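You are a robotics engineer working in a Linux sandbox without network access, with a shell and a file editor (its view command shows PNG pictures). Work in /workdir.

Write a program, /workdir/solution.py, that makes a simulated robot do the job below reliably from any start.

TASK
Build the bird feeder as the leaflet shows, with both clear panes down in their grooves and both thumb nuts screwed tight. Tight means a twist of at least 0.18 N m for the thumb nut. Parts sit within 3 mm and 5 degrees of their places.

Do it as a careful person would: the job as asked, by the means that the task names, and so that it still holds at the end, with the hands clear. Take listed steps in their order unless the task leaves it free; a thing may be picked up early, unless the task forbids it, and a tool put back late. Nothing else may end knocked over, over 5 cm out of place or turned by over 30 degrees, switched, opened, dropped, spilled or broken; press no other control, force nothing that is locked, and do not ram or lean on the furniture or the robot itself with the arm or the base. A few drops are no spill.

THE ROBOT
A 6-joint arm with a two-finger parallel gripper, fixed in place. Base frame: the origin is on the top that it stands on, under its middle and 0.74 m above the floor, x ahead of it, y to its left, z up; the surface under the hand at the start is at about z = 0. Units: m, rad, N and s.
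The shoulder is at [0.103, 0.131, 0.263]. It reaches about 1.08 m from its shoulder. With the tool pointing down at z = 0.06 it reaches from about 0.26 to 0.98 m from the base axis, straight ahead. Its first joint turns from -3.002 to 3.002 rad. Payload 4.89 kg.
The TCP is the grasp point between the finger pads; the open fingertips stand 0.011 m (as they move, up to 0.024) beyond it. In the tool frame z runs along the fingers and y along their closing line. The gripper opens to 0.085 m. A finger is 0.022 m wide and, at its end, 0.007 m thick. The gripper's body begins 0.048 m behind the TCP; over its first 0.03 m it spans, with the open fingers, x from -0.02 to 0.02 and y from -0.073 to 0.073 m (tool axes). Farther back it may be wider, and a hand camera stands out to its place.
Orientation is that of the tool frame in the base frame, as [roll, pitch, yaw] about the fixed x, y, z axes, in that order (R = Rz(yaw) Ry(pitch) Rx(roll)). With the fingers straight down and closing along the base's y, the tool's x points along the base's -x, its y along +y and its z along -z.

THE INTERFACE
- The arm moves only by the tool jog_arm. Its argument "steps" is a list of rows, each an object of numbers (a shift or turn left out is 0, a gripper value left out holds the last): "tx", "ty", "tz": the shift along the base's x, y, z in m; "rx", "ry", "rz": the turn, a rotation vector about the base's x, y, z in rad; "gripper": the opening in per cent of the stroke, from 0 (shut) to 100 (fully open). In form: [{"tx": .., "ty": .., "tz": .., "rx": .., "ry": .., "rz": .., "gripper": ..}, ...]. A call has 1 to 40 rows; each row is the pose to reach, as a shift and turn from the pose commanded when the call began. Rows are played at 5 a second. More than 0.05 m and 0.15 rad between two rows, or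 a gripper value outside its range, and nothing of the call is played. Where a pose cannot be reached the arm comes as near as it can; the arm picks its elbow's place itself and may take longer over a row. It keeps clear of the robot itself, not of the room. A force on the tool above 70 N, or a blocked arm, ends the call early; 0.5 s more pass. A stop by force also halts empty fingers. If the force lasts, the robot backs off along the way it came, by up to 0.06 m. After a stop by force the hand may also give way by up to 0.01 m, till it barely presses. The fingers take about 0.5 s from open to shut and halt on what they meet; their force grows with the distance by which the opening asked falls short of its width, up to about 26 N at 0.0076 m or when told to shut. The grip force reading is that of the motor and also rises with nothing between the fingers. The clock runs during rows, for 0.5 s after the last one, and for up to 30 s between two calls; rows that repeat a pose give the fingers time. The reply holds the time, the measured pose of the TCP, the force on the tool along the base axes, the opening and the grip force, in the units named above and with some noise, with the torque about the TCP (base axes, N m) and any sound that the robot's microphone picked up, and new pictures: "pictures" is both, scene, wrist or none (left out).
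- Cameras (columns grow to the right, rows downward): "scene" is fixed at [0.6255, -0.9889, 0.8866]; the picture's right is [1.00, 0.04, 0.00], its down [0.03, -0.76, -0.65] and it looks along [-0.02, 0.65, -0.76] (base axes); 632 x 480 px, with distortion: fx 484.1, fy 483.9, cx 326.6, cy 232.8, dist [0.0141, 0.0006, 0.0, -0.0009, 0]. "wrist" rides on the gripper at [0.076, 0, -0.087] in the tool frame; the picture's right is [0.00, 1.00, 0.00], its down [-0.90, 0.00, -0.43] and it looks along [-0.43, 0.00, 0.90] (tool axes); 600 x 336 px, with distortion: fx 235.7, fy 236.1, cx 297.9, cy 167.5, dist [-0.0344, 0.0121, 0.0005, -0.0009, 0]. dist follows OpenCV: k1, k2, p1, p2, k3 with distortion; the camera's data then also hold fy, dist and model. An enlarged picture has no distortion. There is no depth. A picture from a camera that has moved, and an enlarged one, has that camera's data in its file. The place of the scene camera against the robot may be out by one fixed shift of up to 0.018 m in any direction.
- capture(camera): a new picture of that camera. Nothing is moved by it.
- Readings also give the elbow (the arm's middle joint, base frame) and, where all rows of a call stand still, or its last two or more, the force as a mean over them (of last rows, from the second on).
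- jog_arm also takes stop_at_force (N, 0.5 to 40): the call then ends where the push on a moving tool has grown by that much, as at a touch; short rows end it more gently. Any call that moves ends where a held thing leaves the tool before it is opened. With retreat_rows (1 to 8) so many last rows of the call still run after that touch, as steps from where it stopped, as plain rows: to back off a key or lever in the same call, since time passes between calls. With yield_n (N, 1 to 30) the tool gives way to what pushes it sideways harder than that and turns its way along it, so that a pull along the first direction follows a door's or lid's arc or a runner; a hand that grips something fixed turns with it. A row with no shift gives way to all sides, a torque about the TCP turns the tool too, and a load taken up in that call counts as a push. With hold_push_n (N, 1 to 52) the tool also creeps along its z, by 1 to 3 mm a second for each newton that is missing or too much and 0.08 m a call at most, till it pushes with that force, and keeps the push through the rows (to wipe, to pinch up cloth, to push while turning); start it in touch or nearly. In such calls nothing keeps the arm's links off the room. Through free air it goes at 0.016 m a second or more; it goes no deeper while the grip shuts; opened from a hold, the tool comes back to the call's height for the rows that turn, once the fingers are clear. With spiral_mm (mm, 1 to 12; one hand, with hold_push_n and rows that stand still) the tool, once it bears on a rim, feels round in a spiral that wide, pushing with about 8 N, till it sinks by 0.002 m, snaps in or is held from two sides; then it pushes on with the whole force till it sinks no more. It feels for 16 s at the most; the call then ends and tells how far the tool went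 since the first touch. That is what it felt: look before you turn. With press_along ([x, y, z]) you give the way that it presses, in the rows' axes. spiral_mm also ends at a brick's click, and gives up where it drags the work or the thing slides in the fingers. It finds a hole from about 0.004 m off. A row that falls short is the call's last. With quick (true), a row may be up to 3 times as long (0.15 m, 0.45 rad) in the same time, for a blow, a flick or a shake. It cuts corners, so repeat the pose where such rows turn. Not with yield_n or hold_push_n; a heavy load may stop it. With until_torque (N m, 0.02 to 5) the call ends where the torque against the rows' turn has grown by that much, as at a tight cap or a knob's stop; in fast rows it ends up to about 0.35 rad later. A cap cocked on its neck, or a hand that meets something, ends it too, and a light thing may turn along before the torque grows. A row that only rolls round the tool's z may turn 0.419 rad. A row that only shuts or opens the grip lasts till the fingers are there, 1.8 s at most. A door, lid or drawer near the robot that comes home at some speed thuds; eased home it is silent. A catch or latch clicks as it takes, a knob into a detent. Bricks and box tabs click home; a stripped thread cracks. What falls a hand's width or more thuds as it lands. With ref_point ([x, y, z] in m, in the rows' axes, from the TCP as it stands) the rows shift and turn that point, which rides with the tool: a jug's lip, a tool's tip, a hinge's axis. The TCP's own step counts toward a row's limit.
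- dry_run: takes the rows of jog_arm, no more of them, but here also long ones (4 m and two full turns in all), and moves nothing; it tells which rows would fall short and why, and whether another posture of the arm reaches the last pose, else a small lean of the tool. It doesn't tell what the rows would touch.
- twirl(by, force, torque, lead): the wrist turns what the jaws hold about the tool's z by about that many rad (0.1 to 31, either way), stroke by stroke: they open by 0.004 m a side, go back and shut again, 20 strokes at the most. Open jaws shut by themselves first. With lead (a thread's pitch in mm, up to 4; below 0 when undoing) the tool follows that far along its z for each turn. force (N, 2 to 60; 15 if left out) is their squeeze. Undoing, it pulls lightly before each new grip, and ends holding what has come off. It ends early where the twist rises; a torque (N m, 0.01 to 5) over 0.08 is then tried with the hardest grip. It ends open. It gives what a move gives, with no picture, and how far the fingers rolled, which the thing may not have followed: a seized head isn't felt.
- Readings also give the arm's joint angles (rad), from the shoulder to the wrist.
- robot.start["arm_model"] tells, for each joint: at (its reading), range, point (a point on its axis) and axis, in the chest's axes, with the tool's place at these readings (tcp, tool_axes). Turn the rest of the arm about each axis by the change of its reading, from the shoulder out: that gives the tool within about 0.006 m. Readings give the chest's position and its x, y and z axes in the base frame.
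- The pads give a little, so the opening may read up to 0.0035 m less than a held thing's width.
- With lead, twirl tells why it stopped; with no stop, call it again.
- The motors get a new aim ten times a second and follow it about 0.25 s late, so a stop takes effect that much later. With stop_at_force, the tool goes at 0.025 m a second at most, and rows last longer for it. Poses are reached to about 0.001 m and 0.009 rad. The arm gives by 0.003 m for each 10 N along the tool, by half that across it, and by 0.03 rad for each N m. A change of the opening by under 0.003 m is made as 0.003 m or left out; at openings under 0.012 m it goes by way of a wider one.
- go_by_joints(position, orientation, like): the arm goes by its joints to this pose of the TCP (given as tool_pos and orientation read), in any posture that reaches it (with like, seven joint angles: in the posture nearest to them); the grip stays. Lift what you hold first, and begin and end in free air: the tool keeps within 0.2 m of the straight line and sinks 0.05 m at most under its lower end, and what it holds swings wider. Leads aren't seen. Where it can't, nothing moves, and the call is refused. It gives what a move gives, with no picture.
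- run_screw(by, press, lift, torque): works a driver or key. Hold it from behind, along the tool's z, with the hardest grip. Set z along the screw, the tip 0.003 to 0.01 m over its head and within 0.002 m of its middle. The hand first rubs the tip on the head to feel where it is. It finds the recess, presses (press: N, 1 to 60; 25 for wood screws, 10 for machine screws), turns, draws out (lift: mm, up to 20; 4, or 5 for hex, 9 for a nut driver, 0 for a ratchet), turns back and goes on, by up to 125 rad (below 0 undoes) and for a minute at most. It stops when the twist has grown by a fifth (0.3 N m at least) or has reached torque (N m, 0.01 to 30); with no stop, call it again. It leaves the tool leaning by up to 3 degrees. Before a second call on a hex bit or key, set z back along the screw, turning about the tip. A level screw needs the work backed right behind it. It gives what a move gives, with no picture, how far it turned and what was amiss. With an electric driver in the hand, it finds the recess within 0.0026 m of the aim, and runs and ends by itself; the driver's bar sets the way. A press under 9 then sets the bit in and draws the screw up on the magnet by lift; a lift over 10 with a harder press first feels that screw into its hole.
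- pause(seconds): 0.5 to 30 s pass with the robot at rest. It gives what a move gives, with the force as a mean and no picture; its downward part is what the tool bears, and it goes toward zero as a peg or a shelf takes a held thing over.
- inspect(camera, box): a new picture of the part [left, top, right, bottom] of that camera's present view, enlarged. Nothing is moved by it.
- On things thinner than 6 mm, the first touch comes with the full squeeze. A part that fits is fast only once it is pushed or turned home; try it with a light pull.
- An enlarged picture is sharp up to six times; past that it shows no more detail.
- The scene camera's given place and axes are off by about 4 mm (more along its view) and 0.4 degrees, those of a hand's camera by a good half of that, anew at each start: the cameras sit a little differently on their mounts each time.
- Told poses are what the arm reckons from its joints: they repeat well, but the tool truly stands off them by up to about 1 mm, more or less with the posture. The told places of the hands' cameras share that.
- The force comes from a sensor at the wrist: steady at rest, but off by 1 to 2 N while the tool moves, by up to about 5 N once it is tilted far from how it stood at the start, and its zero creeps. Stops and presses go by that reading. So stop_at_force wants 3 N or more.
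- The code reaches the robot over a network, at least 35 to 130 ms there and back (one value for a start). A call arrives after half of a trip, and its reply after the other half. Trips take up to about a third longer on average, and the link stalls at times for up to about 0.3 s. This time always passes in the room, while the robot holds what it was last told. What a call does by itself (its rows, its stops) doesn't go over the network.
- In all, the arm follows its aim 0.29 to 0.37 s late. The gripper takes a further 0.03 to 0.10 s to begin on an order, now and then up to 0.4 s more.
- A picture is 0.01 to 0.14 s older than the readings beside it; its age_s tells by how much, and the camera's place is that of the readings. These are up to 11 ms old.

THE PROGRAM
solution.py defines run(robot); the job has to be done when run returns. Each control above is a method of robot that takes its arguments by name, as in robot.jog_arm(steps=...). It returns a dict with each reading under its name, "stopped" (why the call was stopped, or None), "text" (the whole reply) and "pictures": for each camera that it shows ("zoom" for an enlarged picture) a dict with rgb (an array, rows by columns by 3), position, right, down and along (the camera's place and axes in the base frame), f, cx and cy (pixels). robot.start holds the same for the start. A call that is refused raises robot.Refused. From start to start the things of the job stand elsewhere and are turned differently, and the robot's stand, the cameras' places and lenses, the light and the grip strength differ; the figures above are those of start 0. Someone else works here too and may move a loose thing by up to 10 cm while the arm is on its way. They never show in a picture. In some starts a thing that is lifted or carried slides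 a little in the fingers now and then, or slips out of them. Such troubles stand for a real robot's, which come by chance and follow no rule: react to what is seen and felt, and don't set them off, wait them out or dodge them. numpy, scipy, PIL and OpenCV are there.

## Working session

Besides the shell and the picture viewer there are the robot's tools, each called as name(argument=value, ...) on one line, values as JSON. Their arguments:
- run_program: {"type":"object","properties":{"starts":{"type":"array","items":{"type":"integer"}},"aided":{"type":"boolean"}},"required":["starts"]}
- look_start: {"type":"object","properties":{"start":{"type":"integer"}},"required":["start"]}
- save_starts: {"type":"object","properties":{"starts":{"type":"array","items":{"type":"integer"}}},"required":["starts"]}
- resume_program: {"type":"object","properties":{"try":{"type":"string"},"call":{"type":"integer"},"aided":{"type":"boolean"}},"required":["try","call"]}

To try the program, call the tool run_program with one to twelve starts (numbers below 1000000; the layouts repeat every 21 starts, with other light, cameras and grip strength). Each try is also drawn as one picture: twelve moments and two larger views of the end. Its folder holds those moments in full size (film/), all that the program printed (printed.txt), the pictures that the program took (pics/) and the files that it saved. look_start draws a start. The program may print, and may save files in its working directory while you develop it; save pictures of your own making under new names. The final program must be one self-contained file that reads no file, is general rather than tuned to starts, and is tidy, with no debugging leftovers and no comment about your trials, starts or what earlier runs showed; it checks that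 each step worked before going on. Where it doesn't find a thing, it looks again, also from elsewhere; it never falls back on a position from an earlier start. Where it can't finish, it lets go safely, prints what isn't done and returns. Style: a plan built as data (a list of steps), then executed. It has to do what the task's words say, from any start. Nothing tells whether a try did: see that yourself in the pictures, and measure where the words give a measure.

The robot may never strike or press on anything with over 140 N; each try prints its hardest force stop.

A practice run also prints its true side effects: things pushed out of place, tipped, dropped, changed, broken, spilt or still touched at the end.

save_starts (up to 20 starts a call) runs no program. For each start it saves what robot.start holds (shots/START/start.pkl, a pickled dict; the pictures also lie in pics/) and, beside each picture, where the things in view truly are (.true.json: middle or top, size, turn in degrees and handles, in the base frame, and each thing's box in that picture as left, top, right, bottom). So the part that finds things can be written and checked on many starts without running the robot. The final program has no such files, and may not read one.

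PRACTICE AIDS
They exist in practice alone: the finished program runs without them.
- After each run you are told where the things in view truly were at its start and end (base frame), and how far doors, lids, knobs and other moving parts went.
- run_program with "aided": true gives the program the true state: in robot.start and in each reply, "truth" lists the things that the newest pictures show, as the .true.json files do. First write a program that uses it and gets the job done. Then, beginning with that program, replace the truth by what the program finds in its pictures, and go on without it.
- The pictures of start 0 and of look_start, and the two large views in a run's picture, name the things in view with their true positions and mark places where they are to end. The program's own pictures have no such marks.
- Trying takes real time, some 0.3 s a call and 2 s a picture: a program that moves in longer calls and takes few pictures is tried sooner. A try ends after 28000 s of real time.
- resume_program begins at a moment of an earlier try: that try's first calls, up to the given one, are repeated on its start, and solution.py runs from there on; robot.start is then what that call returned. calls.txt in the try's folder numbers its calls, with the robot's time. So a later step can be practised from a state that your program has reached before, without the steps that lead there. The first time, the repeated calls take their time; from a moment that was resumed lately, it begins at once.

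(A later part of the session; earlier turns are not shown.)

```bash
cd /workdir; cat src/30_views.py src/35_search.py
```

```text
# ---------------------------------------------------------------- pictures

# Hue and its spread in degrees, then the least and the most depth of colour.
COLOURS = {"brown": (47, 8, 0.28, 0.9), "wood": (62, 11, 0.13, 0.65), "red": (14, 14, 0.65, 9),
           "blue": (-138, 22, 0.25, 9), "green": (132, 25, 0.2, 9), "brass": (75, 14, 0.7, 9),
           "glass": (-175, 35, 0.07, 0.25)}
TONES = np.array([[0.3, 1, 0], [0.5, -1, 1], [0.2, 0, -1]], np.float32)     # brightness and two colour differences


def ramp(values, none, full):
    return np.clip((values - none) / (full - none), 0, 1)


def told_place(picture):
    left, _, right = np.linalg.svd(np.column_stack([picture[name] for name in ("right", "down", "along")]))
    return pose(picture["position"], left @ right)


class Mount:
    """How a camera sits on what carries it: as told, and the correction that has been found for that."""

    def __init__(self, told):
        self.told, self.twist = told, np.zeros(6)


class View:
    """A picture with its camera. `screens` are the solids of the robot that block its sight."""

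    def __init__(self, picture, mount, carrier, screens):
        self.told, self.mount, self.screens = carrier @ mount.told, mount, screens
        self.focal = np.array([picture["f"], picture.get("fy", picture["f"])], float)
        self.middle = np.array([picture["cx"], picture["cy"]], float) - 0.5
        self.dist = np.array(picture.get("dist", np.zeros(5)), float)
        self.rgb = np.ascontiguousarray(picture["rgb"])
        self.size = np.array(self.rgb.shape[1::-1])
        self.maps, self.news = {}, 1.0

    @property
    def camera(self):
        return twisted(self.told, self.mount.twist)

    @property
    def eye(self):
        return self.camera[:3, 3]

    def project(self, points):
        """Pixels of the points, and whether they lie in the picture."""
        local = apply(inverse(self.camera), points)
        depth = np.maximum(local[..., 2], 0.005)
        x, y = local[..., 0] / depth, local[..., 1] / depth
        if self.dist.any():
            k1, k2, p1, p2, k3 = self.dist
            r = np.minimum(x * x + y * y, 4)
            gain = 1 + r * (k1 + r * (k2 + r * k3))
            x, y = x * gain + 2 * p1 * x * y + p2 * (r + 2 * x * x), y * gain + 2 * p2 * x * y + p1 * (r + 2 * y * y)
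        pixels = np.stack([x, y], -1) * self.focal + self.middle
        return pixels, (local[..., 2] > 0.02) & np.all((pixels > 1) & (pixels < self.size - 2), -1)

    def on_level(self, pixels, height):
        """Where the rays through the pixels meet a level plane."""
        plain = (np.reshape(pixels, (-1, 1, 2)) - self.middle) / self.focal
        plain = cv2.undistortPoints(plain, np.eye(3), self.dist).reshape(-1, 2)
        rays = np.column_stack([plain, np.ones(len(plain))]) @ self.camera[:3, :3].T
        return self.eye + rays * (height - self.eye[2]) / np.minimum(rays[:, 2:], -1e-3)

    def sees(self, points, solids=()):
        seen = self.project(points)[1]
        seen[seen] = ~hidden(self.eye, points[seen], self.screens, grow=1.5 * MM)
        seen[seen] = ~hidden(self.eye, points[seen], solids)
        return seen

    def blurred(self, blur):
        if blur not in self.maps:
            self.maps[blur] = cv2.GaussianBlur(self.rgb.astype(np.float32), (0, 0), blur) + 14
        return self.maps[blur]

    def tones(self):
        """The picture as log brightness and two log colour ratios, which shade and exposure hardly change."""
        return np.log(self.blurred(0.8)) @ TONES

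    def share(self, colour):
        """How much each pixel is of that colour, judged against the grey of the table."""
        if "hue" not in self.maps:
            tones = self.tones()
            some = tones[::3, ::3].reshape(-1, 3)
            some = some[some[:, 0] > min(math.log(60), np.median(some[:, 0]))]
            grey = np.array([np.median(some[:, 0]), 0, 0])
            for within in (0.3, 0.15, 0.08):
                near = some[np.linalg.norm(some[:, 1:] - grey[1:], axis=1) < within]
                grey = np.median(near, 0) if len(near) > 200 else grey
            light, red, yellow = np.moveaxis(tones - grey.astype(np.float32), -1, 0)
            self.maps.update(light=light, hue=np.arctan2(yellow, red) / DEG, depth=np.hypot(red, yellow))
        if colour not in self.maps:
            if colour == "black":
                share = ramp(self.maps["light"], -0.4, -0.75) * ramp(self.maps["depth"], 0.3, 0.15)
            else:
                hue, spread, least, most = COLOURS[colour]
                share = ramp(abs(wrap(self.maps["hue"] - hue, 360)), spread * 1.7, spread)
                share *= ramp(self.maps["depth"], least / 2, least) * ramp(self.maps["depth"], most * 1.4, most)
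            self.maps[colour] = share.astype(np.float32)
        return self.maps[colour]

    def beside(self, things, colour):
        """This view with the edges of known things left out, and that colour counting for little on them."""
        view, share, news = copy.copy(self), self.share(colour).copy(), np.ones(self.size[::-1], np.float32)
        solids = np.concatenate([thing.solids for thing in things])
        for thing in things:
            points, along = outline(thing.kind.shape.edges, thing.T, self.eye)
            seen = self.sees(points, solids)
            if seen.any():
                ends = points[seen, None] + along[seen, None] * np.array([[-2 * MM], [2 * MM]])
                cv2.polylines(news, np.rint(self.project(ends)[0]).astype(np.int32), False, 0.0, 4)
                if thing.kind.shape.colour == colour:
                    hull = cv2.convexHull(np.rint(self.project(thing.skin)[0]).astype(np.int32))
                    share = np.minimum(share, cv2.fillConvexPoly(np.ones_like(share), hull, 0.5))
        view.maps, view.news = {"hue": None, colour: share}, news
        return view

    def edginess(self, spread):
        """For eight directions, how clear an edge runs that way within `spread` pixels."""
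        if ("edges", spread) not in self.maps:
            tones = self.tones()
            across, down = (cv2.Sobel(tones, cv2.CV_32F, *way, scale=1 / 8) for way in ((1, 0), (0, 1)))
            xx, xy, yy = (np.sum(a * b, -1) for a, b in ((across, across), (across, down), (down, down)))
            strength, twice = self.news * (xx + yy) / (xx + yy + 0.04 ** 2), np.arctan2(2 * xy, xx - yy)
            disc = cv2.getStructuringElement(cv2.MORPH_ELLIPSE, (2 * spread + 1,) * 2)
            maps = [strength * np.maximum(-np.cos(twice - k * math.pi / 4), 0) ** 2 for k in range(8)]
            maps = np.array([cv2.GaussianBlur(cv2.dilate(m, disc), (0, 0), 0.5 + spread / 2) for m in maps])
            self.maps["edges", spread] = (maps - 0.5 * np.roll(maps, 4, 0)).astype(np.float16)
        return self.maps["edges", spread]

    def cells(self, points):
        """Row and column of each point, held within the picture."""
        pixels = np.clip(np.rint(self.project(points)[0]), 0, self.size - 1).astype(int)
        return pixels[..., 1], pixels[..., 0]

    def directions(self, points, along):
        """Which of the eight directions each edge takes in the picture."""
        tangent = self.project(points + along * 1e-4)[0] - self.project(points)[0]
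        return np.rint(np.arctan2(tangent[..., 1], tangent[..., 0]) * 8 / math.pi).astype(int) % 8

    def pixels_for(self, length, place):
        """About how many pixels a length takes at that place, as a power of two."""
        return int(2 ** np.clip(round(math.log2(length * self.focal[0] / math.dist(place, self.eye))), 0, 4))

    def edge_offsets(self, points, along, reach):
        """Looks for an edge across each point, up to `reach` m to either side.

        Returns its offset (m), how clear it is, how squarely it is seen, the direction in space that the offset
        measures, and the pixels to a metre.
        """
        pixels = self.project(points)[0]
        slope = np.stack([(self.project(points + step * 1e-5)[0] - pixels) / 1e-5 for step in np.eye(3)], -1)
        tangent = np.einsum("nij,nj->ni", slope, along)
        length = np.linalg.norm(tangent, axis=1)
        tangent = unit(tangent)
        normal = tangent[:, ::-1] * [1, -1]
        measure = np.einsum("ni,nij->nj", normal, slope)
        scale = np.linalg.norm(measure, axis=1)
        span = np.maximum(reach * scale, 2.0)[:, None]
        stride = 0.5 if np.median(span) < 8 else 1.0
        count = int(min(np.percentile(span, 80), 60) / stride) + 3
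        steps = np.arange(-count, count + 1) * stride
        picture, profile = self.blurred(0.8 if stride < 1 else 1.3), 0
        for aside in (-2, 0, 2):
            at = ((pixels + tangent * aside)[:, None] + normal[:, None] * steps[:, None]).astype(np.float32)
            profile = profile + cv2.remap(picture, at, None, cv2.INTER_LINEAR, borderMode=cv2.BORDER_REPLICATE)
        rises = (profile[:, 2:] - profile[:, :-2]) / (2 * stride)
        change = np.linalg.norm(rises / profile.mean(1, keepdims=True) @ TONES, axis=-1)
        contrast = np.linalg.norm(rises[:, 1:-1] / profile[:, 2:-2] @ TONES, axis=-1)
        before, here, after = change[:, :-2], change[:, 1:-1], change[:, 2:]
        steps, strength = steps[2:-2], contrast ** 2 / (contrast ** 2 + 0.03 ** 2)
        worth = strength * np.exp(-(steps / span) ** 2) * ((here >= before) & (here > after) & (abs(steps) <= span))
        best = np.arange(len(points)), worth.argmax(1)
        bend = np.minimum(before[best] + after[best] - 2 * here[best], -1e-6)
        offset = steps[best[1]] + stride * np.clip((before[best] - after[best]) / (2 * bend), -0.5, 0.5)
        clear = ramp(strength[best], 0.1, 0.7) * (worth[best] > 0.03)
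        return offset / scale, clear, np.minimum(length / scale * 1.5, 1), measure / scale[:, None], scale


@dataclass
class Fit:
    T: np.ndarray
    match: float            # share of the edges in sight that were found where the pose puts them
    count: int              # edge points in sight
    colour: float = 0.0     # how much more of the thing's colour lies on it than around it

    @property
    def score(self):
        return self.match + self.colour


def fit(shape, T, views, freedom, reach=4 * MM, others=NO_SOLIDS, frame=None, mount=None, play=np.zeros(6)):
    """Moves a shape from the pose T onto the edges in the views.

    `freedom` is its leeway in the axes of `frame` (its own if left out); `others` are solids that may hide it.
    With `mount`, that camera's seat is fitted too, with the leeway `play`. Shading makes round flanks look a little
    wider or narrower than they are, so each view gets a free swell for them.
    """
    frame = T if frame is None else frame
    local, seat = inverse(frame) @ T, mount.twist if mount else None
    spread = np.maximum(np.concatenate([freedom, play, np.full(len(views), 0.5 * MM)]), 1e-8)
    state, sight = np.zeros(len(spread)), [None] * len(views)
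    for turn, reach in enumerate([reach] * 2 + [max(reach * 0.7 ** k, 0.8 * MM) for k in range(1, 9)]):
        rows = []
        for i, view in enumerate(views):
            if turn % 4 == 0:
                solids = np.concatenate([shape.solids_at(T), others])
                sight[i] = thinned(shape.edges[view.sees(outline(shape.edges, T, view.eye)[0], solids)], 2500)
            if len(sight[i]):
                points, along = outline(sight[i], T, view.eye)
                offset, clear, facing, measure, scale = view.edge_offsets(points, along, reach)
                moves = [sign * part @ F[:3, :3] for sign, F in ((1, T @ inverse(local)), (-1, view.camera))
                         for part in (measure, np.cross(points - F[:3, 3], measure))]
                outward = unit(points - apply(T, sight[i][:, :3])) * (sight[i][:, 6:] != 0)
                moves.append(np.outer(np.sum(outward * measure, 1), np.arange(len(views)) == i))
                rows.append(np.column_stack([offset, clear, facing, 0.08 * MM + 0.4 / scale, *moves]))
        if not rows:
            return Fit(T, 0.0, 0)
        rows = np.vstack(rows)
        (offset, clear, facing, noise), moves = rows[:, :4].T, rows[:, 4:] * spread
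        change = np.zeros(len(spread))
        for _ in range(4):
            miss = (offset - moves @ change) / (noise + reach / 4)
            trust = clear * facing / (1 + miss ** 2) ** 2 / (3 * noise) ** 2
            change = np.linalg.solve(moves.T * trust @ moves + np.eye(len(spread)),
                                     moves.T @ (trust * offset) - state / spread)
        state[:12] += (change * spread)[:12]
        T = twisted(frame, state[:6]) @ local
        if mount:
            mount.twist = seat + state[6:12]
    found = clear * ramp(abs(offset - moves @ change) / noise, 3, 1.5)
    return Fit(T, float(np.average(found, weights=facing + 1e-9)), len(rows))


# ---------------------------------------------------------------- finding things

ON_TABLE = leeway(10, 10, 0, 0, 0, 5)
ANYHOW = leeway(5, 5, 5, 8, 8, 8)


def sure(found):
    """Whether a fit shows the thing: by edges and colour together, or by many edges alone."""
    return found.count > 70 and (found.match > 0.42 and found.score > 1.1
                                 or found.match > 0.5 + 4 / math.sqrt(found.count))


def surround(skin):
    """Points on the table just outside a thing."""
    ways = np.array([heading(a) for a in np.arange(24) * 15 * DEG])
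    corners = skin[np.argmax(skin @ ways.T, 0)] * [1, 1, 0] + ways * 7 * MM
    return np.vstack([corners + (np.roll(corners, 1, 0) - corners) * k for k in (0, 0.33, 0.67)])


def likeness(shape, T, views, others, offsets=np.zeros((1, 3)), slack=2 * MM):
    """How well the shape's edges and its colours agree with the views, at T moved by each of the offsets."""
    solids = np.concatenate([shape.solids_at(T), others])
    around = surround(apply(T, shape.skin))
    total, weights = np.zeros((2, len(offsets))), 0.0
    for view in views:
        points, along = outline(thinned(shape.edges, 160), T, view.eye)
        seen = view.sees(points, solids)
        if seen.sum() < 12:
            continue
        points, along = points[seen], along[seen]
        edges = view.edginess(view.pixels_for(slack, points.mean(0)))
        edges = edges[(view.directions(points, along), *view.cells(points + offsets[:, None]))].mean(1, dtype=float)
        colours = []
        for colour, paint in shape.paint.items():
            inside, outside = apply(T, thinned(paint, 40)), around[view.sees(around, solids)]
            inside = inside[view.sees(inside, others)]
            if len(inside) > 4 and (colour != "glass" or len(shape.paint) == 1):
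                shares = [view.share(colour)[view.cells(p + offsets[:, None])].sum(1) / max(len(p), 1)
                          for p in (inside, outside)]
                colours.append(shares[0] - shares[1])
        weight = seen.mean() * min(view.focal[0] / math.dist(points.mean(0), view.eye), 1000)
        total += weight * np.array([edges, np.mean(colours, 0) if colours else edges])
        weights += weight
    return total / max(weights, 1e-9)


def spots(shape, views, others, centre, radius, most):
    """Places near the centre where the views show the shape's colour."""
    size = np.ptp(shape.skin[:, :2], axis=0).min()
    step = float(np.clip(size / 5, 5 * MM, 15 * MM))
    grid = square(radius + size, step) + [*centre[:2], shape.paint[shape.colour][:, 2].mean()]
    points = grid.reshape(-1, 3)
    shown, looks = np.zeros(len(points)), np.zeros(len(points))
    for view in views:
        seen = view.project(points)[1]
        share = view.share(shape.colour)[view.cells(points)] * seen
        tinted = share > 0.2
        behind = view.eye + (points[tinted] - view.eye) * view.eye[2] / (view.eye[2] - points[0, 2])
        seen[tinted] = view.sees(behind, others)
        weight = seen / np.linalg.norm(points - view.eye, axis=1) ** 2
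        shown, looks = shown + share * weight, looks + weight
    shown = (shown / np.maximum(looks, 1e-9)).reshape(grid.shape[:2])
    shown = ndimage.gaussian_filter(shown, size / 4 / step) - 0.7 * ndimage.gaussian_filter(shown, size / step)
    within = np.linalg.norm(grid[..., :2] - centre[:2], axis=-1) < radius + size / 2
    peaks = np.argwhere((shown == ndimage.maximum_filter(shown, 5)) & (shown > 0.05) & within)
    return [grid[i, j] * [1, 1, 0] for i, j in sorted(peaks, key=lambda p: -shown[tuple(p)])[:most]]


def match_near(shape, yaws, views, others, place, radius):
    """The best fit of the shape, upright on the table and turned by one of the yaws, around a place."""
    around = place + square(radius + shape.radius / 2, radius + shape.radius / 2).reshape(-1, 3) + UP * 0.01
    views = sorted((view for view in views if view.sees(around, others).any()),
                   key=lambda view: math.dist(view.eye, place) + (not view.sees(around[4:5], others)[0]))[:4]
    step, pitch = max(2.5 * MM, radius / 7), yaws[1] - yaws[0] if len(yaws) > 1 else 0.0
    while True:
        offsets, trials = square(radius, step).reshape(-1, 3), []
        for yaw in yaws:
            score = likeness(shape, flat(*place, yaw), views, others, offsets, step * 0.7).sum(0)
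            trials.append((score.max(), place + offsets[score.argmax()], yaw))
        _, place, yaw = max(trials, key=lambda trial: trial[0])
        if step < 4.5 * MM:
            break
        radius, step, yaws = 3.5 * step, step / 3, np.unique(yaw + pitch * np.linspace(-1, 1, 5))
    found = fit(shape, flat(*place, yaw), views, ON_TABLE, max(1.5 * step, 4 * MM), others)
    found.colour = likeness(shape, found.T, views, others)[1, 0]
    return found


def search(shape, turns, views, others, centre, radius, most=6):
    """Fits of the shape upright on the table within the radius of the centre, the best first."""
    size = np.linalg.norm(shape.skin[:, :2], axis=1).max()
    yaws = np.arange(0, 2 * math.pi / turns, max(7 * MM / size, 5 * DEG)) if turns else [0.0]
    fits = [match_near(shape, yaws, views, others, place, max(0.55 * size, 12 * MM))
            for place in spots(shape, views, others, centre, radius, most)]
    return sorted(fits, key=lambda found: -found.score)


class Tumble:
    """Searches for a part that may lie any way on the table or on other things."""

    def __init__(self, kind, views, things):
        self.kind, self.shape, self.relief = kind, kind.shape, Relief(things)
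        self.views = [view.beside(things, kind.shape.colour) for view in views]
        self.random = np.random.default_rng(len(views))

    def dropped(self, places, turns):
        """Poses with the part's middle over the places, lowered until it touches."""
        poses = np.tile(np.eye(4), (len(places), 1, 1))
        poses[:, :3, :3], poses[:, :3, 3] = turns, places - turns @ self.shape.middle
        skin = thinned(self.shape.skin, 90) @ turns.swapaxes(1, 2) + poses[:, None, :3, 3]
        poses[:, 2, 3] += self.relief.sunk(skin)
        return poses

    def scores(self, poses, slack):
        edges, paint = thinned(self.shape.edges, 48), thinned(self.shape.paint[self.shape.colour], 16)
        inside = paint @ poses[:, :3, :3].swapaxes(1, 2) + poses[:, None, :3, 3]
        total, looks = np.zeros(len(poses)), np.zeros(len(poses))
        for view in self.views:
            points, along = outline(edges, poses, view.eye)
            seen = view.project(inside)[1].mean(1)
            maps = view.edginess(view.pixels_for(slack, np.median(poses[:, :3, 3], 0)))
            score = maps[(view.directions(points, along), *view.cells(points))].mean(1, dtype=float)
            total += seen ** 4 * (score + 0.4 * view.share(self.shape.colour)[view.cells(inside)].mean(1))
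            looks += seen ** 4
        return total / np.maximum(looks, 2)

    def scatter(self, centre, radius, count):
        """Random poses, most of them where the views show the part's colour."""
        places = (square(radius, max(radius / 90, 4 * MM)) + centre * [1, 1, 0]).reshape(-1, 3)
        places[:, 2] = self.relief.under(places) + 8 * MM
        seen = np.array([view.project(places)[1] for view in self.views])
        shown = np.array([view.share(self.shape.colour)[view.cells(places)] for view in self.views])
        chance = ((seen * shown).sum(0) / np.maximum(seen.sum(0), 2)) ** 3
        chance += 0.02 * np.exp(-np.sum((places - centre)[:, :2] ** 2, 1) / 0.1 ** 2)
        places = self.random.choice(places, count, p=chance / chance.sum())
        places += self.random.normal(0, self.shape.radius / 3, (count, 3))
        rests = self.random.choice(np.array(self.kind.rests)[:, :3, :3], count)
        tilts = self.random.normal(0, 1, (count, 3)) * self.random.choice([0, 0, 0.15, 0.6], (count, 1))
        yaws = np.outer(self.random.uniform(0, 2 * math.pi, count), UP)
        return self.dropped(places, (Rotation.from_rotvec(tilts) * Rotation.from_rotvec(yaws)).as_matrix() @ rests)

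    def climb(self, poses, slack, tries):
        """Each pose moved to the best of some random ones around it, the best first."""
        poses = np.repeat(poses, tries, 0)
        moved = (np.arange(len(poses)) % tries > 0)[:, None]
        shifts, turns = self.random.normal(0, slack, (2, len(poses), 3)) * moved
        turns[:, :2] *= self.random.random((len(poses), 1)) < 0.5
        turns = Rotation.from_rotvec(turns * 1.3 / self.shape.radius).as_matrix() @ poses[:, :3, :3]
        poses = self.dropped(poses[:, :3, :3] @ self.shape.middle + poses[:, :3, 3] + shifts, turns)
        scores = np.concatenate([self.scores(part, slack) for part in np.array_split(poses, len(poses) // 3000 + 1)])
        best = scores.reshape(-1, tries).argmax(1) + np.arange(0, len(poses), tries)
        return poses[best[np.argsort(-scores[best])]]

    def candidates(self, centre, radius, most=8):
        """The likeliest poses that differ from one another."""
        slack = min(self.shape.radius / 4, 9 * MM)
        poses = self.climb(self.scatter(centre, radius, 24000), slack, 1)
        for count, share in ((600, 1), (400, 1), (300, 0.7), (200, 0.5), (120, 0.35), (80, 0.25), (60, 0.2)):
            poses = self.climb(poses[:count], max(slack * share, 1.2 * MM), 12)
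        chosen = []
        for T in poses:
            gaps = (apart(self.kind.nearest(T, U), U) for U in chosen)
            if len(chosen) < most and all(distance > 5 * MM or angle > 8 * DEG for distance, angle in gaps):
                chosen.append(T)
        return chosen
```

```bash
cd /workdir; cat src/40_body.py src/45_arm.py src/50_bench.py src/55_plan.py src/60_routes.py
```

```text
# ---------------------------------------------------------------- the robot's body

STROKE = 85 * MM
PIVOT = np.array([0.06, 0.0, 0.263])            # where the first two joint axes cross
UPPER_ARM, FOREARM, SIDESTEP, WRIST, HAND = 0.425, 0.392, 0.134, 0.1, 0.242
PEDESTAL = Kind("robot's stand", Shape().cylinder((0, 0), 128, 0, 20).box((-135, 152), (-222, 137), (68, 102))
                .cylinder((60, 0), 80, 102, 330))


def tip_of(gap):
    """How far the fingertips stand beyond the TCP at an opening."""
    return math.sqrt((57 * MM) ** 2 - (gap / 2 - 5.9 * MM) ** 2) - 32.4 * MM


def fingertips(gap):
    """Points on the ends of the fingers, a little back from the faces of the pads."""
    return np.array([(x * MM, k * (gap / 2 + y * MM), tip_of(gap)) for x in (-11, 0, 11) for y in (2, 7.5)
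                     for k in (1, -1)])


@cache
def hand_shape(gap_mm):
    """The gripper with its camera in the tool frame. The first five solids are those that the camera sees."""
    half, tip = gap_mm / 2, tip_of(gap_mm * MM) / MM
    s = Shape()
    for k in (1, -1):
        finger = [(half, tip - 38), (half + 12.5, tip - 38), (half + 12.5, tip - 19), (half + 7.5, tip), (half, tip)]
        links = [(12, -85), (66 + half / 6, -85), (66 + half / 6, -60), (half + 34, tip - 46), (half + 14, tip - 34),
                 (half + 2, tip - 38)]
        for corners, width in ((finger, 11), (links, 19.5)):
            s.prism([(k * y, z) for y, z in corners][::k], -width, width, ALONG_X)
    s.prism([(-38, -84), (38, -84), (38, -68), (19, -48), (-19, -48), (-38, -68)], -20, 20, ALONG_X)
    s.box((-54, -30), (-18, 18), (-120, -84)).cylinder((0, 0), 38, -200, -84)
    s.prism([(73, -116), (96, -105), (85, -83), (62, -94)], -14, 14, ALONG_Y)
    return s.prism([(37, -127), (68, -112), (68, -103), (37, -117)], -6, 6, ALONG_Y)


@cache
def link_shape(length_mm, radius_mm):
    return Shape().cylinder((0, 0), radius_mm, -radius_mm, length_mm + radius_mm)


class Posture:
    """How the arm stands with the tool at T. It is false where the arm can't stand so."""

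    def __init__(self, T):
        self.T, self.wrist = T, T[:3, 3] - HAND * T[:3, 2]
        radius = max(math.hypot(*(self.wrist - PIVOT)[:2]), SIDESTEP)
        self.swing = math.atan2(*(self.wrist - PIVOT)[1::-1]) - math.asin(SIDESTEP / radius)
        self.ahead, self.side = heading(self.swing), heading(self.swing + math.pi / 2)
        self.link = unit((T[:3, 2] @ self.ahead) * UP - T[2, 2] * self.ahead)
        self.knuckle = self.wrist - WRIST * self.link - SIDESTEP * self.side
        out = self.knuckle - PIVOT
        self.bend = math.acos(min(max((out @ out - UPPER_ARM ** 2 - FOREARM ** 2) / (2 * UPPER_ARM * FOREARM), -1), 1))
        self.rise = math.atan2(out[2], out @ self.ahead)
        self.rise += math.atan2(FOREARM * math.sin(self.bend), UPPER_ARM + FOREARM * math.cos(self.bend))
        self.roll = math.atan2(T[:3, 1] @ self.link, -T[:3, 0] @ self.link)
        steepest = np.interp(self.swing / DEG, (20, 35, 70, 95), (150, 105, 105, 96)) * DEG
        self.spare = min(radius - min(max(0.645 - self.wrist[2], 0.21), 0.295), 0.4 * (steepest - self.rise),
                         math.hypot(*(T[:3, 3] - PIVOT)[:2]) - 0.125)

    def __bool__(self):
        return bool(self.spare > 0 and 0.15 < self.bend < 2.8 and abs(self.roll) < 3.02 and abs(self.swing) < 2.9)

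    def strain(self):
        """Grows toward the ends of the arm's range."""
        return (12 * max(0.5 - self.bend, 0) + 0.2 * abs(self.roll) + 4 * max(abs(self.roll) - 2.7, 0)
                + 60 * max(0.02 - self.spare, 0))

    def links(self):
        """Ends and radius of each link."""
        elbow = PIVOT + UPPER_ARM * (self.ahead * math.cos(self.rise) + UP * math.sin(self.rise))
        aside, down = SIDESTEP * self.side, self.T[:3, 2]
        return ((PIVOT + aside, elbow + aside, 0.062), (elbow + aside, elbow, 0.065), (elbow, self.knuckle, 0.05),
                (self.knuckle, self.knuckle + aside, 0.05),
                (self.knuckle + aside - 0.02 * self.link, self.wrist, 0.048),
                (self.wrist - 0.02 * down, self.wrist + 0.06 * down, 0.048))

    def balls(self):
        """Centres and radii that cover the links."""
        balls = np.vstack([np.linspace([*a, size], [*b, size], int(math.dist(a, b) / 0.04) + 2)
                           for a, b, size in self.links()])
        return balls[:, :3], balls[:, 3]

    def solids(self):
        found = []
        for a, b, size in self.links():
            across = unit(np.cross(b - a, (0.6, 0.3, 0.1)))
            T = pose(a, np.column_stack([across, np.cross(unit(b - a), across), unit(b - a)]))
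            found.append(link_shape(round(math.dist(a, b) / MM), size / MM + 8).solids_at(T))
        return np.concatenate(found)


# ---------------------------------------------------------------- moving and looking

class Arm:
    """Drives the robot and keeps its latest readings."""

    def __init__(self, robot):
        self.robot = robot
        pictures = self.note(robot.start)["pictures"]
        self.mounts = {"wrist": Mount(inverse(self.T) @ told_place(pictures["wrist"])),
                       "scene": Mount(told_place(pictures["scene"]))}
        self.overview = self.view("scene", pictures["scene"])

    def call(self, control, **arguments):
        try:
            return getattr(self.robot, control)(**arguments)
        except self.robot.Refused as refusal:
            raise Trouble(f"{control} was refused: {refusal}") from refusal

    def note(self, reply, aim=None):
        """Takes in a reply. Rows count from the commanded pose, which is tracked through the readings."""
        self.T = pose(reply["tool_pos"], Rotation.from_euler("xyz", reply["orientation"]).as_matrix())
        self.gap, self.stopped = reply["finger_gap"], reply["stopped"]
        self.force, self.torque = np.array(reply["contact_force"]), np.array(reply["wrist_torque"])
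        distance, angle = (0, 0) if aim is None else apart(aim, self.T)
        if not self.stopped and (distance > 6 * MM or angle > 3 * DEG):
            self.stopped = "it fell short of its aim"
        if aim is None or self.stopped:
            self.aim, self.moves = self.T, 1
        elif apart(aim, self.aim)[0] > 3 * MM and np.linalg.norm(self.force) < 4:
            self.moves += 1
            self.aim = between(aim, self.T, max(1 / self.moves, 0.12))
        else:
            self.aim = aim
        return reply

    def rows(self, poses, opening=None):
        names = ("tx", "ty", "tz", "rx", "ry", "rz")
        grip = {} if opening is None else {"gripper": float(np.clip(100 * opening / STROKE, 0, 100))}
        rows, last = [], np.zeros(3)
        for T in poses:
            turn = rotvec(T[:3, :3] @ self.aim[:3, :3].T)
            last = min((turn, turn - 2 * math.pi * unit(turn)), key=lambda way: math.dist(way, last))
            rows.append({**dict(zip(names, map(float, (*T[:3, 3] - self.aim[:3, 3], *last)))), **grip})
        return rows

    def reaches(self, poses):
        """Whether the robot itself finds the poses in reach."""
        return not self.call("dry_run", steps=self.rows(thinned(poses, 40))).get("would fall short")

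    def move(self, *poses, opening=None, step=0.045, **options):
        """Goes through the poses in straight pieces. Returns whether it got there unstopped."""
        path = [T for A, B in zip((self.aim,) + poses, poses) for T in straight(A, B, step)]
        path.append(path[-1])
        while path:
            count = next((i for i, T in enumerate(path) if i == 38 or apart(self.aim, T)[1] > 2.8), len(path))
            part, path = path[:count], path[count:]
            self.note(self.call("jog_arm", steps=self.rows(part, opening), **options), part[-1])
            if self.stopped:
                return False
            path = path and straight(self.aim, path[0]) + path[1:]
        return True

    def grip(self, opening):
        self.note(self.call("jog_arm", steps=self.rows([self.aim] * 2, opening)), self.aim)

    def press(self, push, poses, **options):
        """Keeps up a downward push while going through the poses."""
        self.note(self.call("jog_arm", steps=self.rows(poses), hold_push_n=push, press_along=[0.0, 0.0, -1.0], **options))

    def view(self, camera, picture):
        screens = hand_shape(round(self.gap / MM)).solids_at(self.T)
        if camera == "wrist":
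            return View(picture, self.mounts[camera], self.T, screens[:5])
        return View(picture, self.mounts[camera], np.eye(4), np.concatenate([screens, Posture(self.T).solids()]))

    def look(self, camera="wrist"):
        return self.view(camera, self.call("capture", camera=camera)["pictures"][camera])

    def look_closer(self, points, wide=None):
        """An enlarged view of these points: in the present wide wrist view, or else by the scene camera."""
        camera, wide = ("wrist", wide) if wide else ("scene", self.overview)
        pixels = np.clip(wide.project(points)[0], 0, wide.size)
        half = wide.size / 2 * np.clip((np.ptp(pixels, axis=0) / wide.size).max() * 1.15, 1 / 6, 0.9)
        middle = np.clip((pixels.min(0) + pixels.max(0)) / 2, half, wide.size - half)
        box = [int(v) for v in (*(middle - half), *(middle + half))]
        return self.view(camera, self.call("inspect", camera=camera, box=box)["pictures"]["zoom"])

    def look_twice(self, points):
        """A wide wrist view and an enlarged one of the points."""
        wide = self.look()
        return [wide, self.look_closer(points, wide)]


# ---------------------------------------------------------------- what stands where

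@dataclass(eq=False)
class Thing:
    kind: Kind
    local: np.ndarray           # its pose on its carrier
    carrier: "Thing" = None     # the holder or the feeder floor that it moves with; None on the table

    @property
    def T(self):
        return self.carrier.T @ self.local if self.carrier else self.local

    @property
    def place(self):
        return apply(self.T, self.kind.shape.middle)

    @property
    def skin(self):
        return apply(self.T, self.kind.shape.skin)

    @property
    def solids(self):
        return self.kind.shape.solids_at(self.T)

    def put(self, T, carrier=None):
        self.local, self.carrier = inverse(carrier.T) @ T if carrier else T, carrier


def turns_of(kind, T):
    """The kind's like turns; those of a round part at T start where its y is level."""
    return kind.likes if kind.turns else flat(yaw=math.atan2(T[2, 1], T[2, 0])) @ kind.likes


def filled(kind):
    """The shape of a kind together with what it holds."""
    shape = Shape((kind.holds[0][0] if kind.holds else kind).shape.colour).add(kind.shape, np.eye(4))
    for part, T in kind.holds:
        shape.add(part.shape, T)
    return shape


class Bench:
    """All that has been found on the table."""

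    def __init__(self):
        self.pedestal = Thing(PEDESTAL, np.eye(4))
        self.things = [self.pedestal]
        self.lost = []          # parts that are not where they were last seen
        self.table = None       # outline in mm of a stretch that is known to be table

    def add(self, kind, T):
        thing = Thing(kind, T)
        self.things += [thing] + [Thing(part, local, thing) for part, local in kind.holds]
        return thing

    def lose(self, part):
        part.put(part.T)
        self.things = self.but([part])
        self.lost += [part] * (part not in self.lost)

    def regain(self, part, T):
        """Puts a lost part back: in a holder's free place, squarely on the table, or just as it was seen."""
        kind, middle = part.kind, pose(apply(T, part.kind.shape.middle))
        nests = [holder for holder, U in self.vacancies(kind) if math.dist(apply(holder.T @ U, kind.shape.middle),
                                                                           middle[:3, 3]) < 8 * MM]
        for rest, like in product(kind.rests, turns_of(kind, T)):
            up = (T @ like)[:3, :3] @ rest[2, :3]
            U = middle @ pose(turn=rot(np.cross(up, UP))) @ inverse(middle) @ T @ like
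            if up[2] > math.cos(5 * DEG) and abs(U[2, 3] - rest[2, 3]) < 2 * MM:
                T = at_height(U, rest[2, 3])
                break
        part.put(T, next(iter(nests), None))
        self.lost.remove(part)
        self.things.append(part)

    def all(self, kind):
        return [thing for thing in self.things if thing.kind is kind]

    def load(self, carrier):
        return [thing for thing in self.things if thing.carrier is carrier]

    def but(self, without):
        return [thing for thing in self.things if thing not in without]

    def solids(self, without=()):
        return np.concatenate([thing.solids for thing in self.but(without)])

    def group(self, thing):
        """A thing on the table together with what it carries, and their joint shape."""
        things = [thing] + self.load(thing)
        shape = Shape((things[-1] if thing.kind.holds else thing).kind.shape.colour)
        for member in things:
            shape.add(member.kind.shape, inverse(thing.T) @ member.T)
        if shape.colour == "glass":
            shape.colour = thing.kind.shape.colour
        return things, shape

    def vacancies(self, kind):
        """The holders and their free places for that kind of part."""
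        return [(holder, T) for holder in self.things for part, T in holder.kind.holds if part is kind
                and all(math.dist(apply(holder.T @ T, kind.shape.middle)[:2], other.place[:2]) > 15 * MM
                        for other in self.load(holder))]

    def chart_table(self):
        self.table = cv2.convexHull(np.vstack([thing.kind.shape.footprint(thing.T) for thing in self.things[1:]]))

    def inland(self, point):
        """How far a point is within the stretch that is known to be table."""
        return cv2.pointPolygonTest(self.table, (float(point[0] / MM), float(point[1] / MM)), True) * MM

    def vacant(self, shape, T, without=()):
        """Whether the shape at T keeps off the places of the things that stand on the table."""
        own = shape.footprint(T)
        others = [t.kind.shape.footprint(t.T) for t in self.things[1:] if not t.carrier and t not in without]
        return all(cv2.intersectConvexConvex(own, other)[0] < 0.2 * min(map(cv2.contourArea, (own, other)))
                   for other in others)

    def room(self, points, radii=0.0, without=(), far=0.03):
        """How far balls around the points keep from everything on the table, up to `far`."""
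        radii = np.broadcast_to(radii, len(points))
        low, high = points.min(0) - radii.max(), points.max(0) + radii.max()
        for thing in self.but(without):
            shape, T = thing.kind.shape, thing.T
            middle = apply(T, shape.middle)
            if math.dist(middle, np.clip(middle, low, high)) < shape.radius + far:
                local = (points - T[:3, 3]) @ T[:3, :3]
                outside = np.maximum(shape.bounds[0] - local, local - shape.bounds[1]).max(1)
                near = outside - radii < far
                if near.any():
                    gaps = np.maximum(distances(local[near], shape.solids), outside[near])
                    far = min(far, np.min(gaps - radii[near]))
        return far

    def hand_room(self, T, gap, without=()):
        """The room around hand and arm; the fingertips may come closer to what lies under them."""
        stance = Posture(T)
        if not stance:
            return -1.0
        skin = hand_shape(round(gap / MM)).skin
        points = apply(T, skin) + np.outer(skin[:, 2] > 5 * MM, UP) * 5 * MM
        room = self.room(points, 0.0, without, min(points[:, 2].min(), 0.03))
        if room <= 0:
            return room
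        centres, radii = stance.balls()
        return self.room(centres, radii, (self.pedestal, *without), min(room, np.min(centres[:, 2] - radii)))


# ---------------------------------------------------------------- the leaflet's steps

@dataclass(eq=False)
class Step:
    """A part and its place on the feeder floor, in mm and degrees."""
    kind: Kind
    place: tuple            # x, y, z and turn
    entry: float            # height of the part where it first meets what guides it
    rolls: tuple = (0,)     # how it may be rolled about its length while it is set down
    thread: float = 0.0     # how much of the way down it is screwed

    @cached_property
    def seat(self):
        return flat(*np.multiply(self.place[:3], MM), self.place[3] * DEG) @ self.kind.rests[0]

    @property
    def settings(self):
        """The poses in which the part may be let go of."""
        half = self.kind.shape.bounds[1][1]
        return [shifted(self.seat @ pose(turn=rot((roll * DEG, 0, 0))),
                        UP * (self.thread * MM + half * abs(math.sin(roll * DEG)))) for roll in self.rolls]

    @property
    def travel(self):
        return (self.entry - self.place[2] - self.thread) * MM

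    def holds(self, part, floor, above=0.0):
        """Whether the part is at this place, or so far above it at the most."""
        seat = part.kind.nearest(floor.T @ self.seat, part.T)
        off = part.skin - apply(seat, part.kind.shape.skin)
        return np.linalg.norm(off - UP * np.clip(off[:, 2].mean(), 0, above), axis=1).max() < 3.8 * MM


def pair(kind, x, y, z, turn, entry, **more):
    return [Step(kind, (x, y, z, turn), entry, **more), Step(kind, (-x, -y, z, turn + 180), entry, **more)]


PLAN = [Step(WEDGE, (0, 0, 18, 0), 24, rolls=(7, -7)),      # upright, the hand's camera would meet a rod
        *pair(PERCH, 0, 85, 30, 0, 42),
        *pair(DISH, 128, -45, 6.2, 0, 18),
        *pair(PEG, 128, 45, 5, 0, 18),
        *pair(ROLL, 128, 45, 18, 0, 85),
        *pair(GABLE, 70, 0, 18, 90, 169),
        *pair(PANE, 0, 36, 30, 0, 115),
        Step(ROOF, (0, 0, 89.7, 0), 131),
        *pair(WASHER, 70, 0, 148, 0, 169),
        *pair(NUT, 70, 0, 156.8, 0, 169, thread=7.5)]
PITCH = 1.25                # of the rods, in mm
TWIST = 0.25                # N m, to be safely over the 0.18 that is asked for


# ---------------------------------------------------------------- ways for the hand

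def within_reach(T):
    """T, drawn in or pushed out just so far that the arm can stand there."""
    out = unit((T[:3, 3] - PIVOT) * [1, 1, 0])
    out *= 1 if Posture(T).spare <= 0 else -1
    return next((U for U in (shifted(T, out * far) for far in np.arange(0, 0.25, 0.005)) if Posture(U)), T)


def sweep(A, B, step, bulge, timing):
    """Poses round the robot from A to B, with the last joint turning the way that is open to it.

    The way bows aside by `bulge`; the hand turns between the two shares of it that `timing` gives.
    """
    ends, leans = [], []
    for T in (A, B):
        stance, out = Posture(T), T[:3, 3] - PIVOT
        about = stance.swing - stance.roll
        facing = about + wrap(math.atan2(-T[0, 1], T[1, 1]) - about)
        ends.append(np.array([math.atan2(out[1], out[0]), math.hypot(*out[:2]), facing]))
        leans.append(pose(turn=rot(-UP * facing) @ T[:3, :3]))
    change, aside = ends[1] - ends[0], unit(np.cross(UP, B[:3, 3] - A[:3, 3]))
    length = math.hypot(change[0] * max(ends[0][1], ends[1][1]), change[1], math.pi * bulge)
    turning = max(abs(change[2]), apart(*leans)[1]) / (timing[1] - timing[0])
    for share in np.linspace(0, 1, int(max(length / step, turning / 0.12)) + 2):
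        (angle, radius, _), turned = ends[0] + change * share, np.interp(share, timing, (0, 1))
        place = PIVOT * [1, 1, 0] + heading(angle) * radius + aside * bulge * math.sin(math.pi * share)
        yield flat(*place, ends[0][2] + change[2] * turned) @ between(*leans, turned)


def routes(bench, A, B, gap, part=None, inhand=None, lowest=0.0):
    """Clear ways from A to B. A part is carried as low as may be, and over the table."""
    without, step = ((part,), 15 * MM) if part else ((), 35 * MM)
    relief = Relief(bench.but(without), 16 * MM if part else 28 * MM)
    load = apply(inhand, part.kind.shape.skin) if part else np.zeros((0, 3))
    body = np.vstack([hand_shape(round(gap / MM)).skin, load])

    def profile(bulge, timing, lowest):
        poses = list(sweep(A, B, step, bulge, timing))
        for _ in range(3):
            need = np.array([max(T[2, 3] + relief.sunk(apply(T, body)) + 20 * MM, lowest) for T in poses])
            need[[0, -1]] = np.maximum(need[[0, -1]], (A[2, 3], B[2, 3]))
            along = np.cumsum([math.dist(T[:2, 3], U[:2, 3]) for T, U in zip(poses[:1] + poses, poses)])
            heights = np.max(need - 1.5 * abs(along - along[:, None]), 1)
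            poses = [within_reach(at_height(T, height)) for T, height in zip(poses, heights)]
        return [A, *poses, B]

    def cost(path):
        risks = [apply(T, load)[:, 2].min() + 0.04 + 2 * max(0.04 - bench.inland(apply(T, load).mean(0)), 0)
                 for T in path]
        return sum((a + b) * (apart(T, U)[0] + 0.03 * apart(T, U)[1])
                   for a, b, T, U in zip(risks, risks[1:], path, path[1:]))

    def clear(path):
        poses = [T for U, V in zip(path, path[1:]) for T in straight(U, V, 0.03)]
        rolls = [Posture(T).roll for T in [A] + poses]
        tight = min(bench.hand_room(T, gap, without) for T in (A, B))
        return abs(np.diff(rolls)).max() < 1 and all(bench.hand_room(T, gap, without) > min(1 * MM, tight - 1 * MM)
                                                     and Posture(T) for T in poses)

    if part:
        styles = [(bulge, timing) for bulge in (0, 0.06, -0.06, 0.12, -0.12) for timing in ((0, 1), (0.35, 0.9))]
        yield from filter(clear, sorted((profile(*style, lowest) for style in styles), key=cost)[:5])
    for height, bulge in ((0, 0), (0, 0.08), (0, -0.08), (0.26, 0), (0.33, 0)):
        yield from filter(clear, [profile(bulge, (0, 1), max(lowest, height))])
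```

```bash
cd /workdir; cat src/65_grips.py src/67_shifts.py
```

```text
# ---------------------------------------------------------------- grips

HOVER = 14 * MM


@dataclass(eq=False)
class Grip:
    tool: np.ndarray        # the tool in the part's frame
    pinch: Pinch
    cost: float = 0.0

    @property
    def width(self):
        return self.pinch.width * MM

    @property
    def graze(self):
        """The least room for the fingertips; under a thin part they may touch."""
        return min(0.8, self.pinch.depth - 2.1) * MM


@cache
def grips(kind):
    """The hand at every angle about each of the kind's pinches, with the middle or a corner of the pads on it."""
    found = []
    for rank, pinch in enumerate(kind.pinches):
        shallow = min(pinch.depth, 3)
        bites = [(0, pinch.depth, 0), (0, (pinch.depth + shallow) / 2, 0.8)][:1 + (pinch.depth > 5)]
        bites += [(k * (11 - shallow * 5 / 3), shallow, 1.6) for k in (1, -1)]
        for axis in np.outer((1, -1) if kind.turns else (1,), unit(pinch.axis)):
            down = unit(np.cross(axis, (1, 0, 0)))
            for angle in np.arange(48) * 7.5 * DEG:
                H = pose(np.multiply(pinch.point, MM), rot(axis * angle) @ np.column_stack([np.cross(axis, down), axis, down]))
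                found += [Grip(H @ pose((-x * MM, 0, depth * MM - tip_of(pinch.width * MM))), pinch,
                               cost + (rank > 0) * 1.5 + rank * 0.2) for x, depth, cost in bites]
    return found


@dataclass
class Berth:
    """Where a part is to be set down."""
    carrier: Thing          # None for the table
    seats: list             # poses on the carrier, any of which will do
    travel: float = 0.0     # how far it sinks into what guides it

    @property
    def T(self):
        return self.carrier.T if self.carrier else np.eye(4)


@dataclass
class Stance:
    """The hand at a part."""
    cost: float
    index: int              # which of the part's like poses the grip is laid out in
    opening: float
    way: np.ndarray         # the direction from which the hand comes


@dataclass
class Transfer:
    """How a part is taken and set down."""
    grip: Grip
    turn: np.ndarray        # turns the part's frame into the one that the grip is laid out in
    pick: Stance
    berth: Berth
    seat: np.ndarray
    put: Stance

    @property
    def cost(self):
        return self.grip.cost + self.pick.cost + self.put.cost

    def take(self, part):
        return part.T @ self.turn @ self.grip.tool

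    @property
    def hover(self):
        return shifted(self.berth.T @ self.seat @ self.grip.tool, UP * (self.berth.travel + HOVER))


def efforts(grip, frames, kind):
    """How awkwardly the hand would lean with the part at each of the frames; endless where it can't."""
    up = frames[:, 2] @ grip.tool
    tilt, cant = np.arccos(np.clip(-up[:, 2], -1, 1)), np.arcsin(np.minimum(abs(up[:, 1]), 1))
    lowest = np.min(up[:, :3] @ fingertips(grip.width).T, 1) + up[:, 3]
    fine = (tilt < 72 * DEG) & (cant < (65 if kind.turns else 25) * DEG) & (lowest > grip.graze)
    return np.where(fine, tilt / (20 * DEG) + cant / (8 * DEG), np.inf)


def stance(bench, kind, grip, frames, without=(), slanting=False):
    """The best way for the hand to stand at a part that is at one of the frames, or None."""
    tools, effort, best = frames @ grip.tool, efforts(grip, frames, kind), None
    postures = {i: Posture(tools[i]) for i in np.flatnonzero(effort < np.inf)}
    for least, i in sorted((effort[i] + posture.strain(), i) for i, posture in postures.items() if posture)[:30]:
        if best and least > best.cost - 0.3:
            break
        T = tools[i]
        if bench.room(apply(T, fingertips(grip.width)), 0.0, without) < grip.graze:
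            continue
        for narrow, play in enumerate((16 * MM, 9 * MM)):
            gap = min(grip.width + play, STROKE)
            near = bench.hand_room(T, gap, without)
            for slant, way in enumerate([UP] + [-T[:3, 2]] * slanting):
                room = near
                for back in (0.015, 0.035, 0.06):
                    room = room > 2 * MM and min(room, bench.hand_room(shifted(T, way * back), gap, without))
                cost = least + 0.8 * max(6 - room / MM, 0) + narrow + slant
                if room > 2 * MM and (not best or cost < best.cost):
                    best = Stance(cost, i, gap, way)
                if room > 6 * MM:
                    break
            if room > 6 * MM:
                break
    return best


def transfers(bench, part, berth):
    """Ways to bring a part to the berth, the easiest first."""
    kind, ready = part.kind, []
    turns = turns_of(kind, part.T)
    seats = np.concatenate([seat @ turns_of(kind, seat) for seat in berth.seats])
    here, there = part.T @ turns, berth.T @ seats
    bounds = [(grip.cost + efforts(grip, here, kind).min(), grip) for grip in grips(kind)]
    bounds = [(bound + efforts(grip, there, kind).min(), grip) for bound, grip in bounds if bound < np.inf]
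    for bound, grip in sorted((pair for pair in bounds if pair[0] < np.inf), key=lambda pair: pair[0]):
        ready.sort(key=lambda transfer: transfer.cost)
        while ready and ready[0].cost < bound + 1:
            yield ready.pop(0)
        pick = stance(bench, kind, grip, here, slanting=not part.carrier)
        put = pick and stance(bench, kind, grip, there, (part,))
        if put:
            ready.append(Transfer(grip, turns[pick.index], pick, berth, seats[put.index], put))
    yield from sorted(ready, key=lambda transfer: transfer.cost)


def clearings(bench, part, most=3):
    """Free places on the table that are handy for the arm."""
    relief = Relief(bench.but([part]))
    free = np.zeros(relief.heights.shape, np.uint8)
    cv2.fillConvexPoly(free, np.column_stack(relief.cells(bench.table[:, 0] * MM)[::-1]).astype(np.int32), 1)
    room = ndimage.distance_transform_edt(free * (relief.heights == 0)) * relief.CELL
    places = square(relief.HALF * relief.CELL - 1e-9, relief.CELL)
    worth = np.minimum(room, 0.1) - 0.15 * abs(np.linalg.norm((places - PIVOT)[..., :2], axis=-1) - 0.55)
    worth -= 0.04 * np.linalg.norm(places - part.place, axis=-1) + (room < 0.8 * part.kind.shape.radius + 12 * MM)
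    for _ in range(most):
        best = np.unravel_index(worth.argmax(), worth.shape)
        if worth[best] > -0.5:
            yield places[best]
        worth -= np.linalg.norm(places - places[best], axis=-1) < 0.08


def stages(bench, part):
    """Berths where a part can be set down to be taken anew, those nearest to its usual lie first."""
    kind, places = part.kind, list(clearings(bench, part))
    for rank, rest in enumerate(kind.rests):
        if rank < kind.propped:
            for holder, T in bench.vacancies(kind):
                yield Berth(holder, [T @ rest], 20 * MM)
            continue
        for place in places:
            yaws = np.arange(12 if kind.turns or abs(rest[2, 2]) < 0.9 else 1) * 30 * DEG
            seats = [flat(*place, yaw) @ rest for yaw in yaws]
            seats = [T for T in seats if bench.room(apply(T, kind.shape.skin), 0.0, (part,)) > 8 * MM]
            seats = [T for T in seats if math.dist(place[:2], part.place[:2]) > 0.04
                     or apart(kind.nearest(T, part.T), part.T)[1] > 50 * DEG]
            if seats:
                yield Berth(None, seats)


# ---------------------------------------------------------------- parts that no grip reaches

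SKEW = 76 * MM              # between a gable's side and the slope across from it, near the top


def drags(bench, part):
    """Ways to slide a part to a roomier or handier place: the shut hand's pose on its top, and the shift."""
    relief, still = Relief(bench.but([part])), np.zeros(3)
    taken = relief.heights > part.skin[:, 2].min() + 3 * MM
    room = (ndimage.distance_transform_edt(~taken) - ndimage.distance_transform_edt(taken)) * relief.CELL
    top = part.place * [1, 1, 0] + UP * Relief([part]).under(part.place)

    def spare(shift):
        return min(room[relief.cells(part.skin + shift)].min(), bench.inland(top + shift) + 20 * MM)

    def worth(shift):
        awkward = max(abs(math.hypot(*(top + shift - PIVOT)[:2]) - 0.58) - 0.22, 0)
        return min(spare(shift), 0.08) - awkward - 0.1 * np.linalg.norm(shift)

    shifts = [heading(angle * DEG) * far * MM for angle in range(0, 360, 15) for far in (15, 30, 50, 80, 120)]
    shifts = [shift for shift in shifts if worth(shift) > worth(still)
              and min(spare(shift * share) for share in np.linspace(0.1, 1, 10)) >= min(spare(still), 8 * MM)]
    for lean in (0, 15, -15, 30, -30, 45, -45, 60, -60):
        hands = [hand(still, facing * DEG, lean * DEG) for facing in range(0, 360, 20)]
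        hands = [shifted(H, top - apply(H, (11 * MM * np.sign(lean), 0, tip_of(0)))) for H in hands]
        for H in sorted(filter(Posture, hands), key=lambda H: Posture(H).strain()):
            if all(bench.hand_room(shifted(H, -H[:3, 2] * back), 0.0, (part,)) > 3 * MM for back in (0, 0.03, 0.07)):
                for shift in sorted(shifts, key=worth, reverse=True)[:20]:
                    steps = (shift / 3, shift / 1.5, shift, shift + UP * 0.04)
                    if all(bench.hand_room(shifted(H, step), 0.0, (part,)) > 3 * MM for step in steps):
                        yield H, shift
                        break


def tilts(bench, part):
    """Ways to tip a gable that lies flat up about its foot: the hand's poses, and the gable's last one.

    It is too wide for the fingers, except between one side and the slope across from it.
    """
    down = np.array([0, -np.sign(part.T[2, 1]), 0])
    hinge = part.T @ pose(down * 9 * MM)
    turns = [hinge @ pose(turn=rot(np.cross(down, UP) * angle * DEG)) @ inverse(hinge) for angle in range(0, 91, 5)]
    if abs(part.T[2, 1]) < 0.97 or bench.room(apply(turns[-1], part.skin) + UP * 5 * MM, 0.0, (part,)) < 2 * MM:
        return
    for lean, side, flip in product(np.array([30, 40, 20, 10]) * DEG, (1, -1), (1, -1)):
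        footward = np.array([0.462 * side, 0, -0.887])
        along, upper = (down * math.cos(a) + footward * math.sin(a) for a in (lean, lean + math.pi / 2))
        corner = np.array([-16.4 * side, 0, 89.9]) * MM + down * min(7 - 22 * math.sin(lean), 0) * MM
        tool = part.T @ pose(corner - 11 * MM * upper - tip_of(SKEW) * along,
                             np.column_stack([flip * upper, np.cross(along, flip * upper), along]))
        path = [shifted(tool, UP * 0.05), *(turn @ tool for turn in turns)]
        path.append(shifted(path[-1], -0.05 * (turns[-1] @ part.T)[:3, :3] @ footward))
        rolls = [Posture(T).roll for T in path]
        if abs(np.diff(rolls)).max() < 0.5 and all(bench.hand_room(T, STROKE, (part,)) > 1.5 * MM for T in path):
            yield path, turns[-1] @ part.T
```

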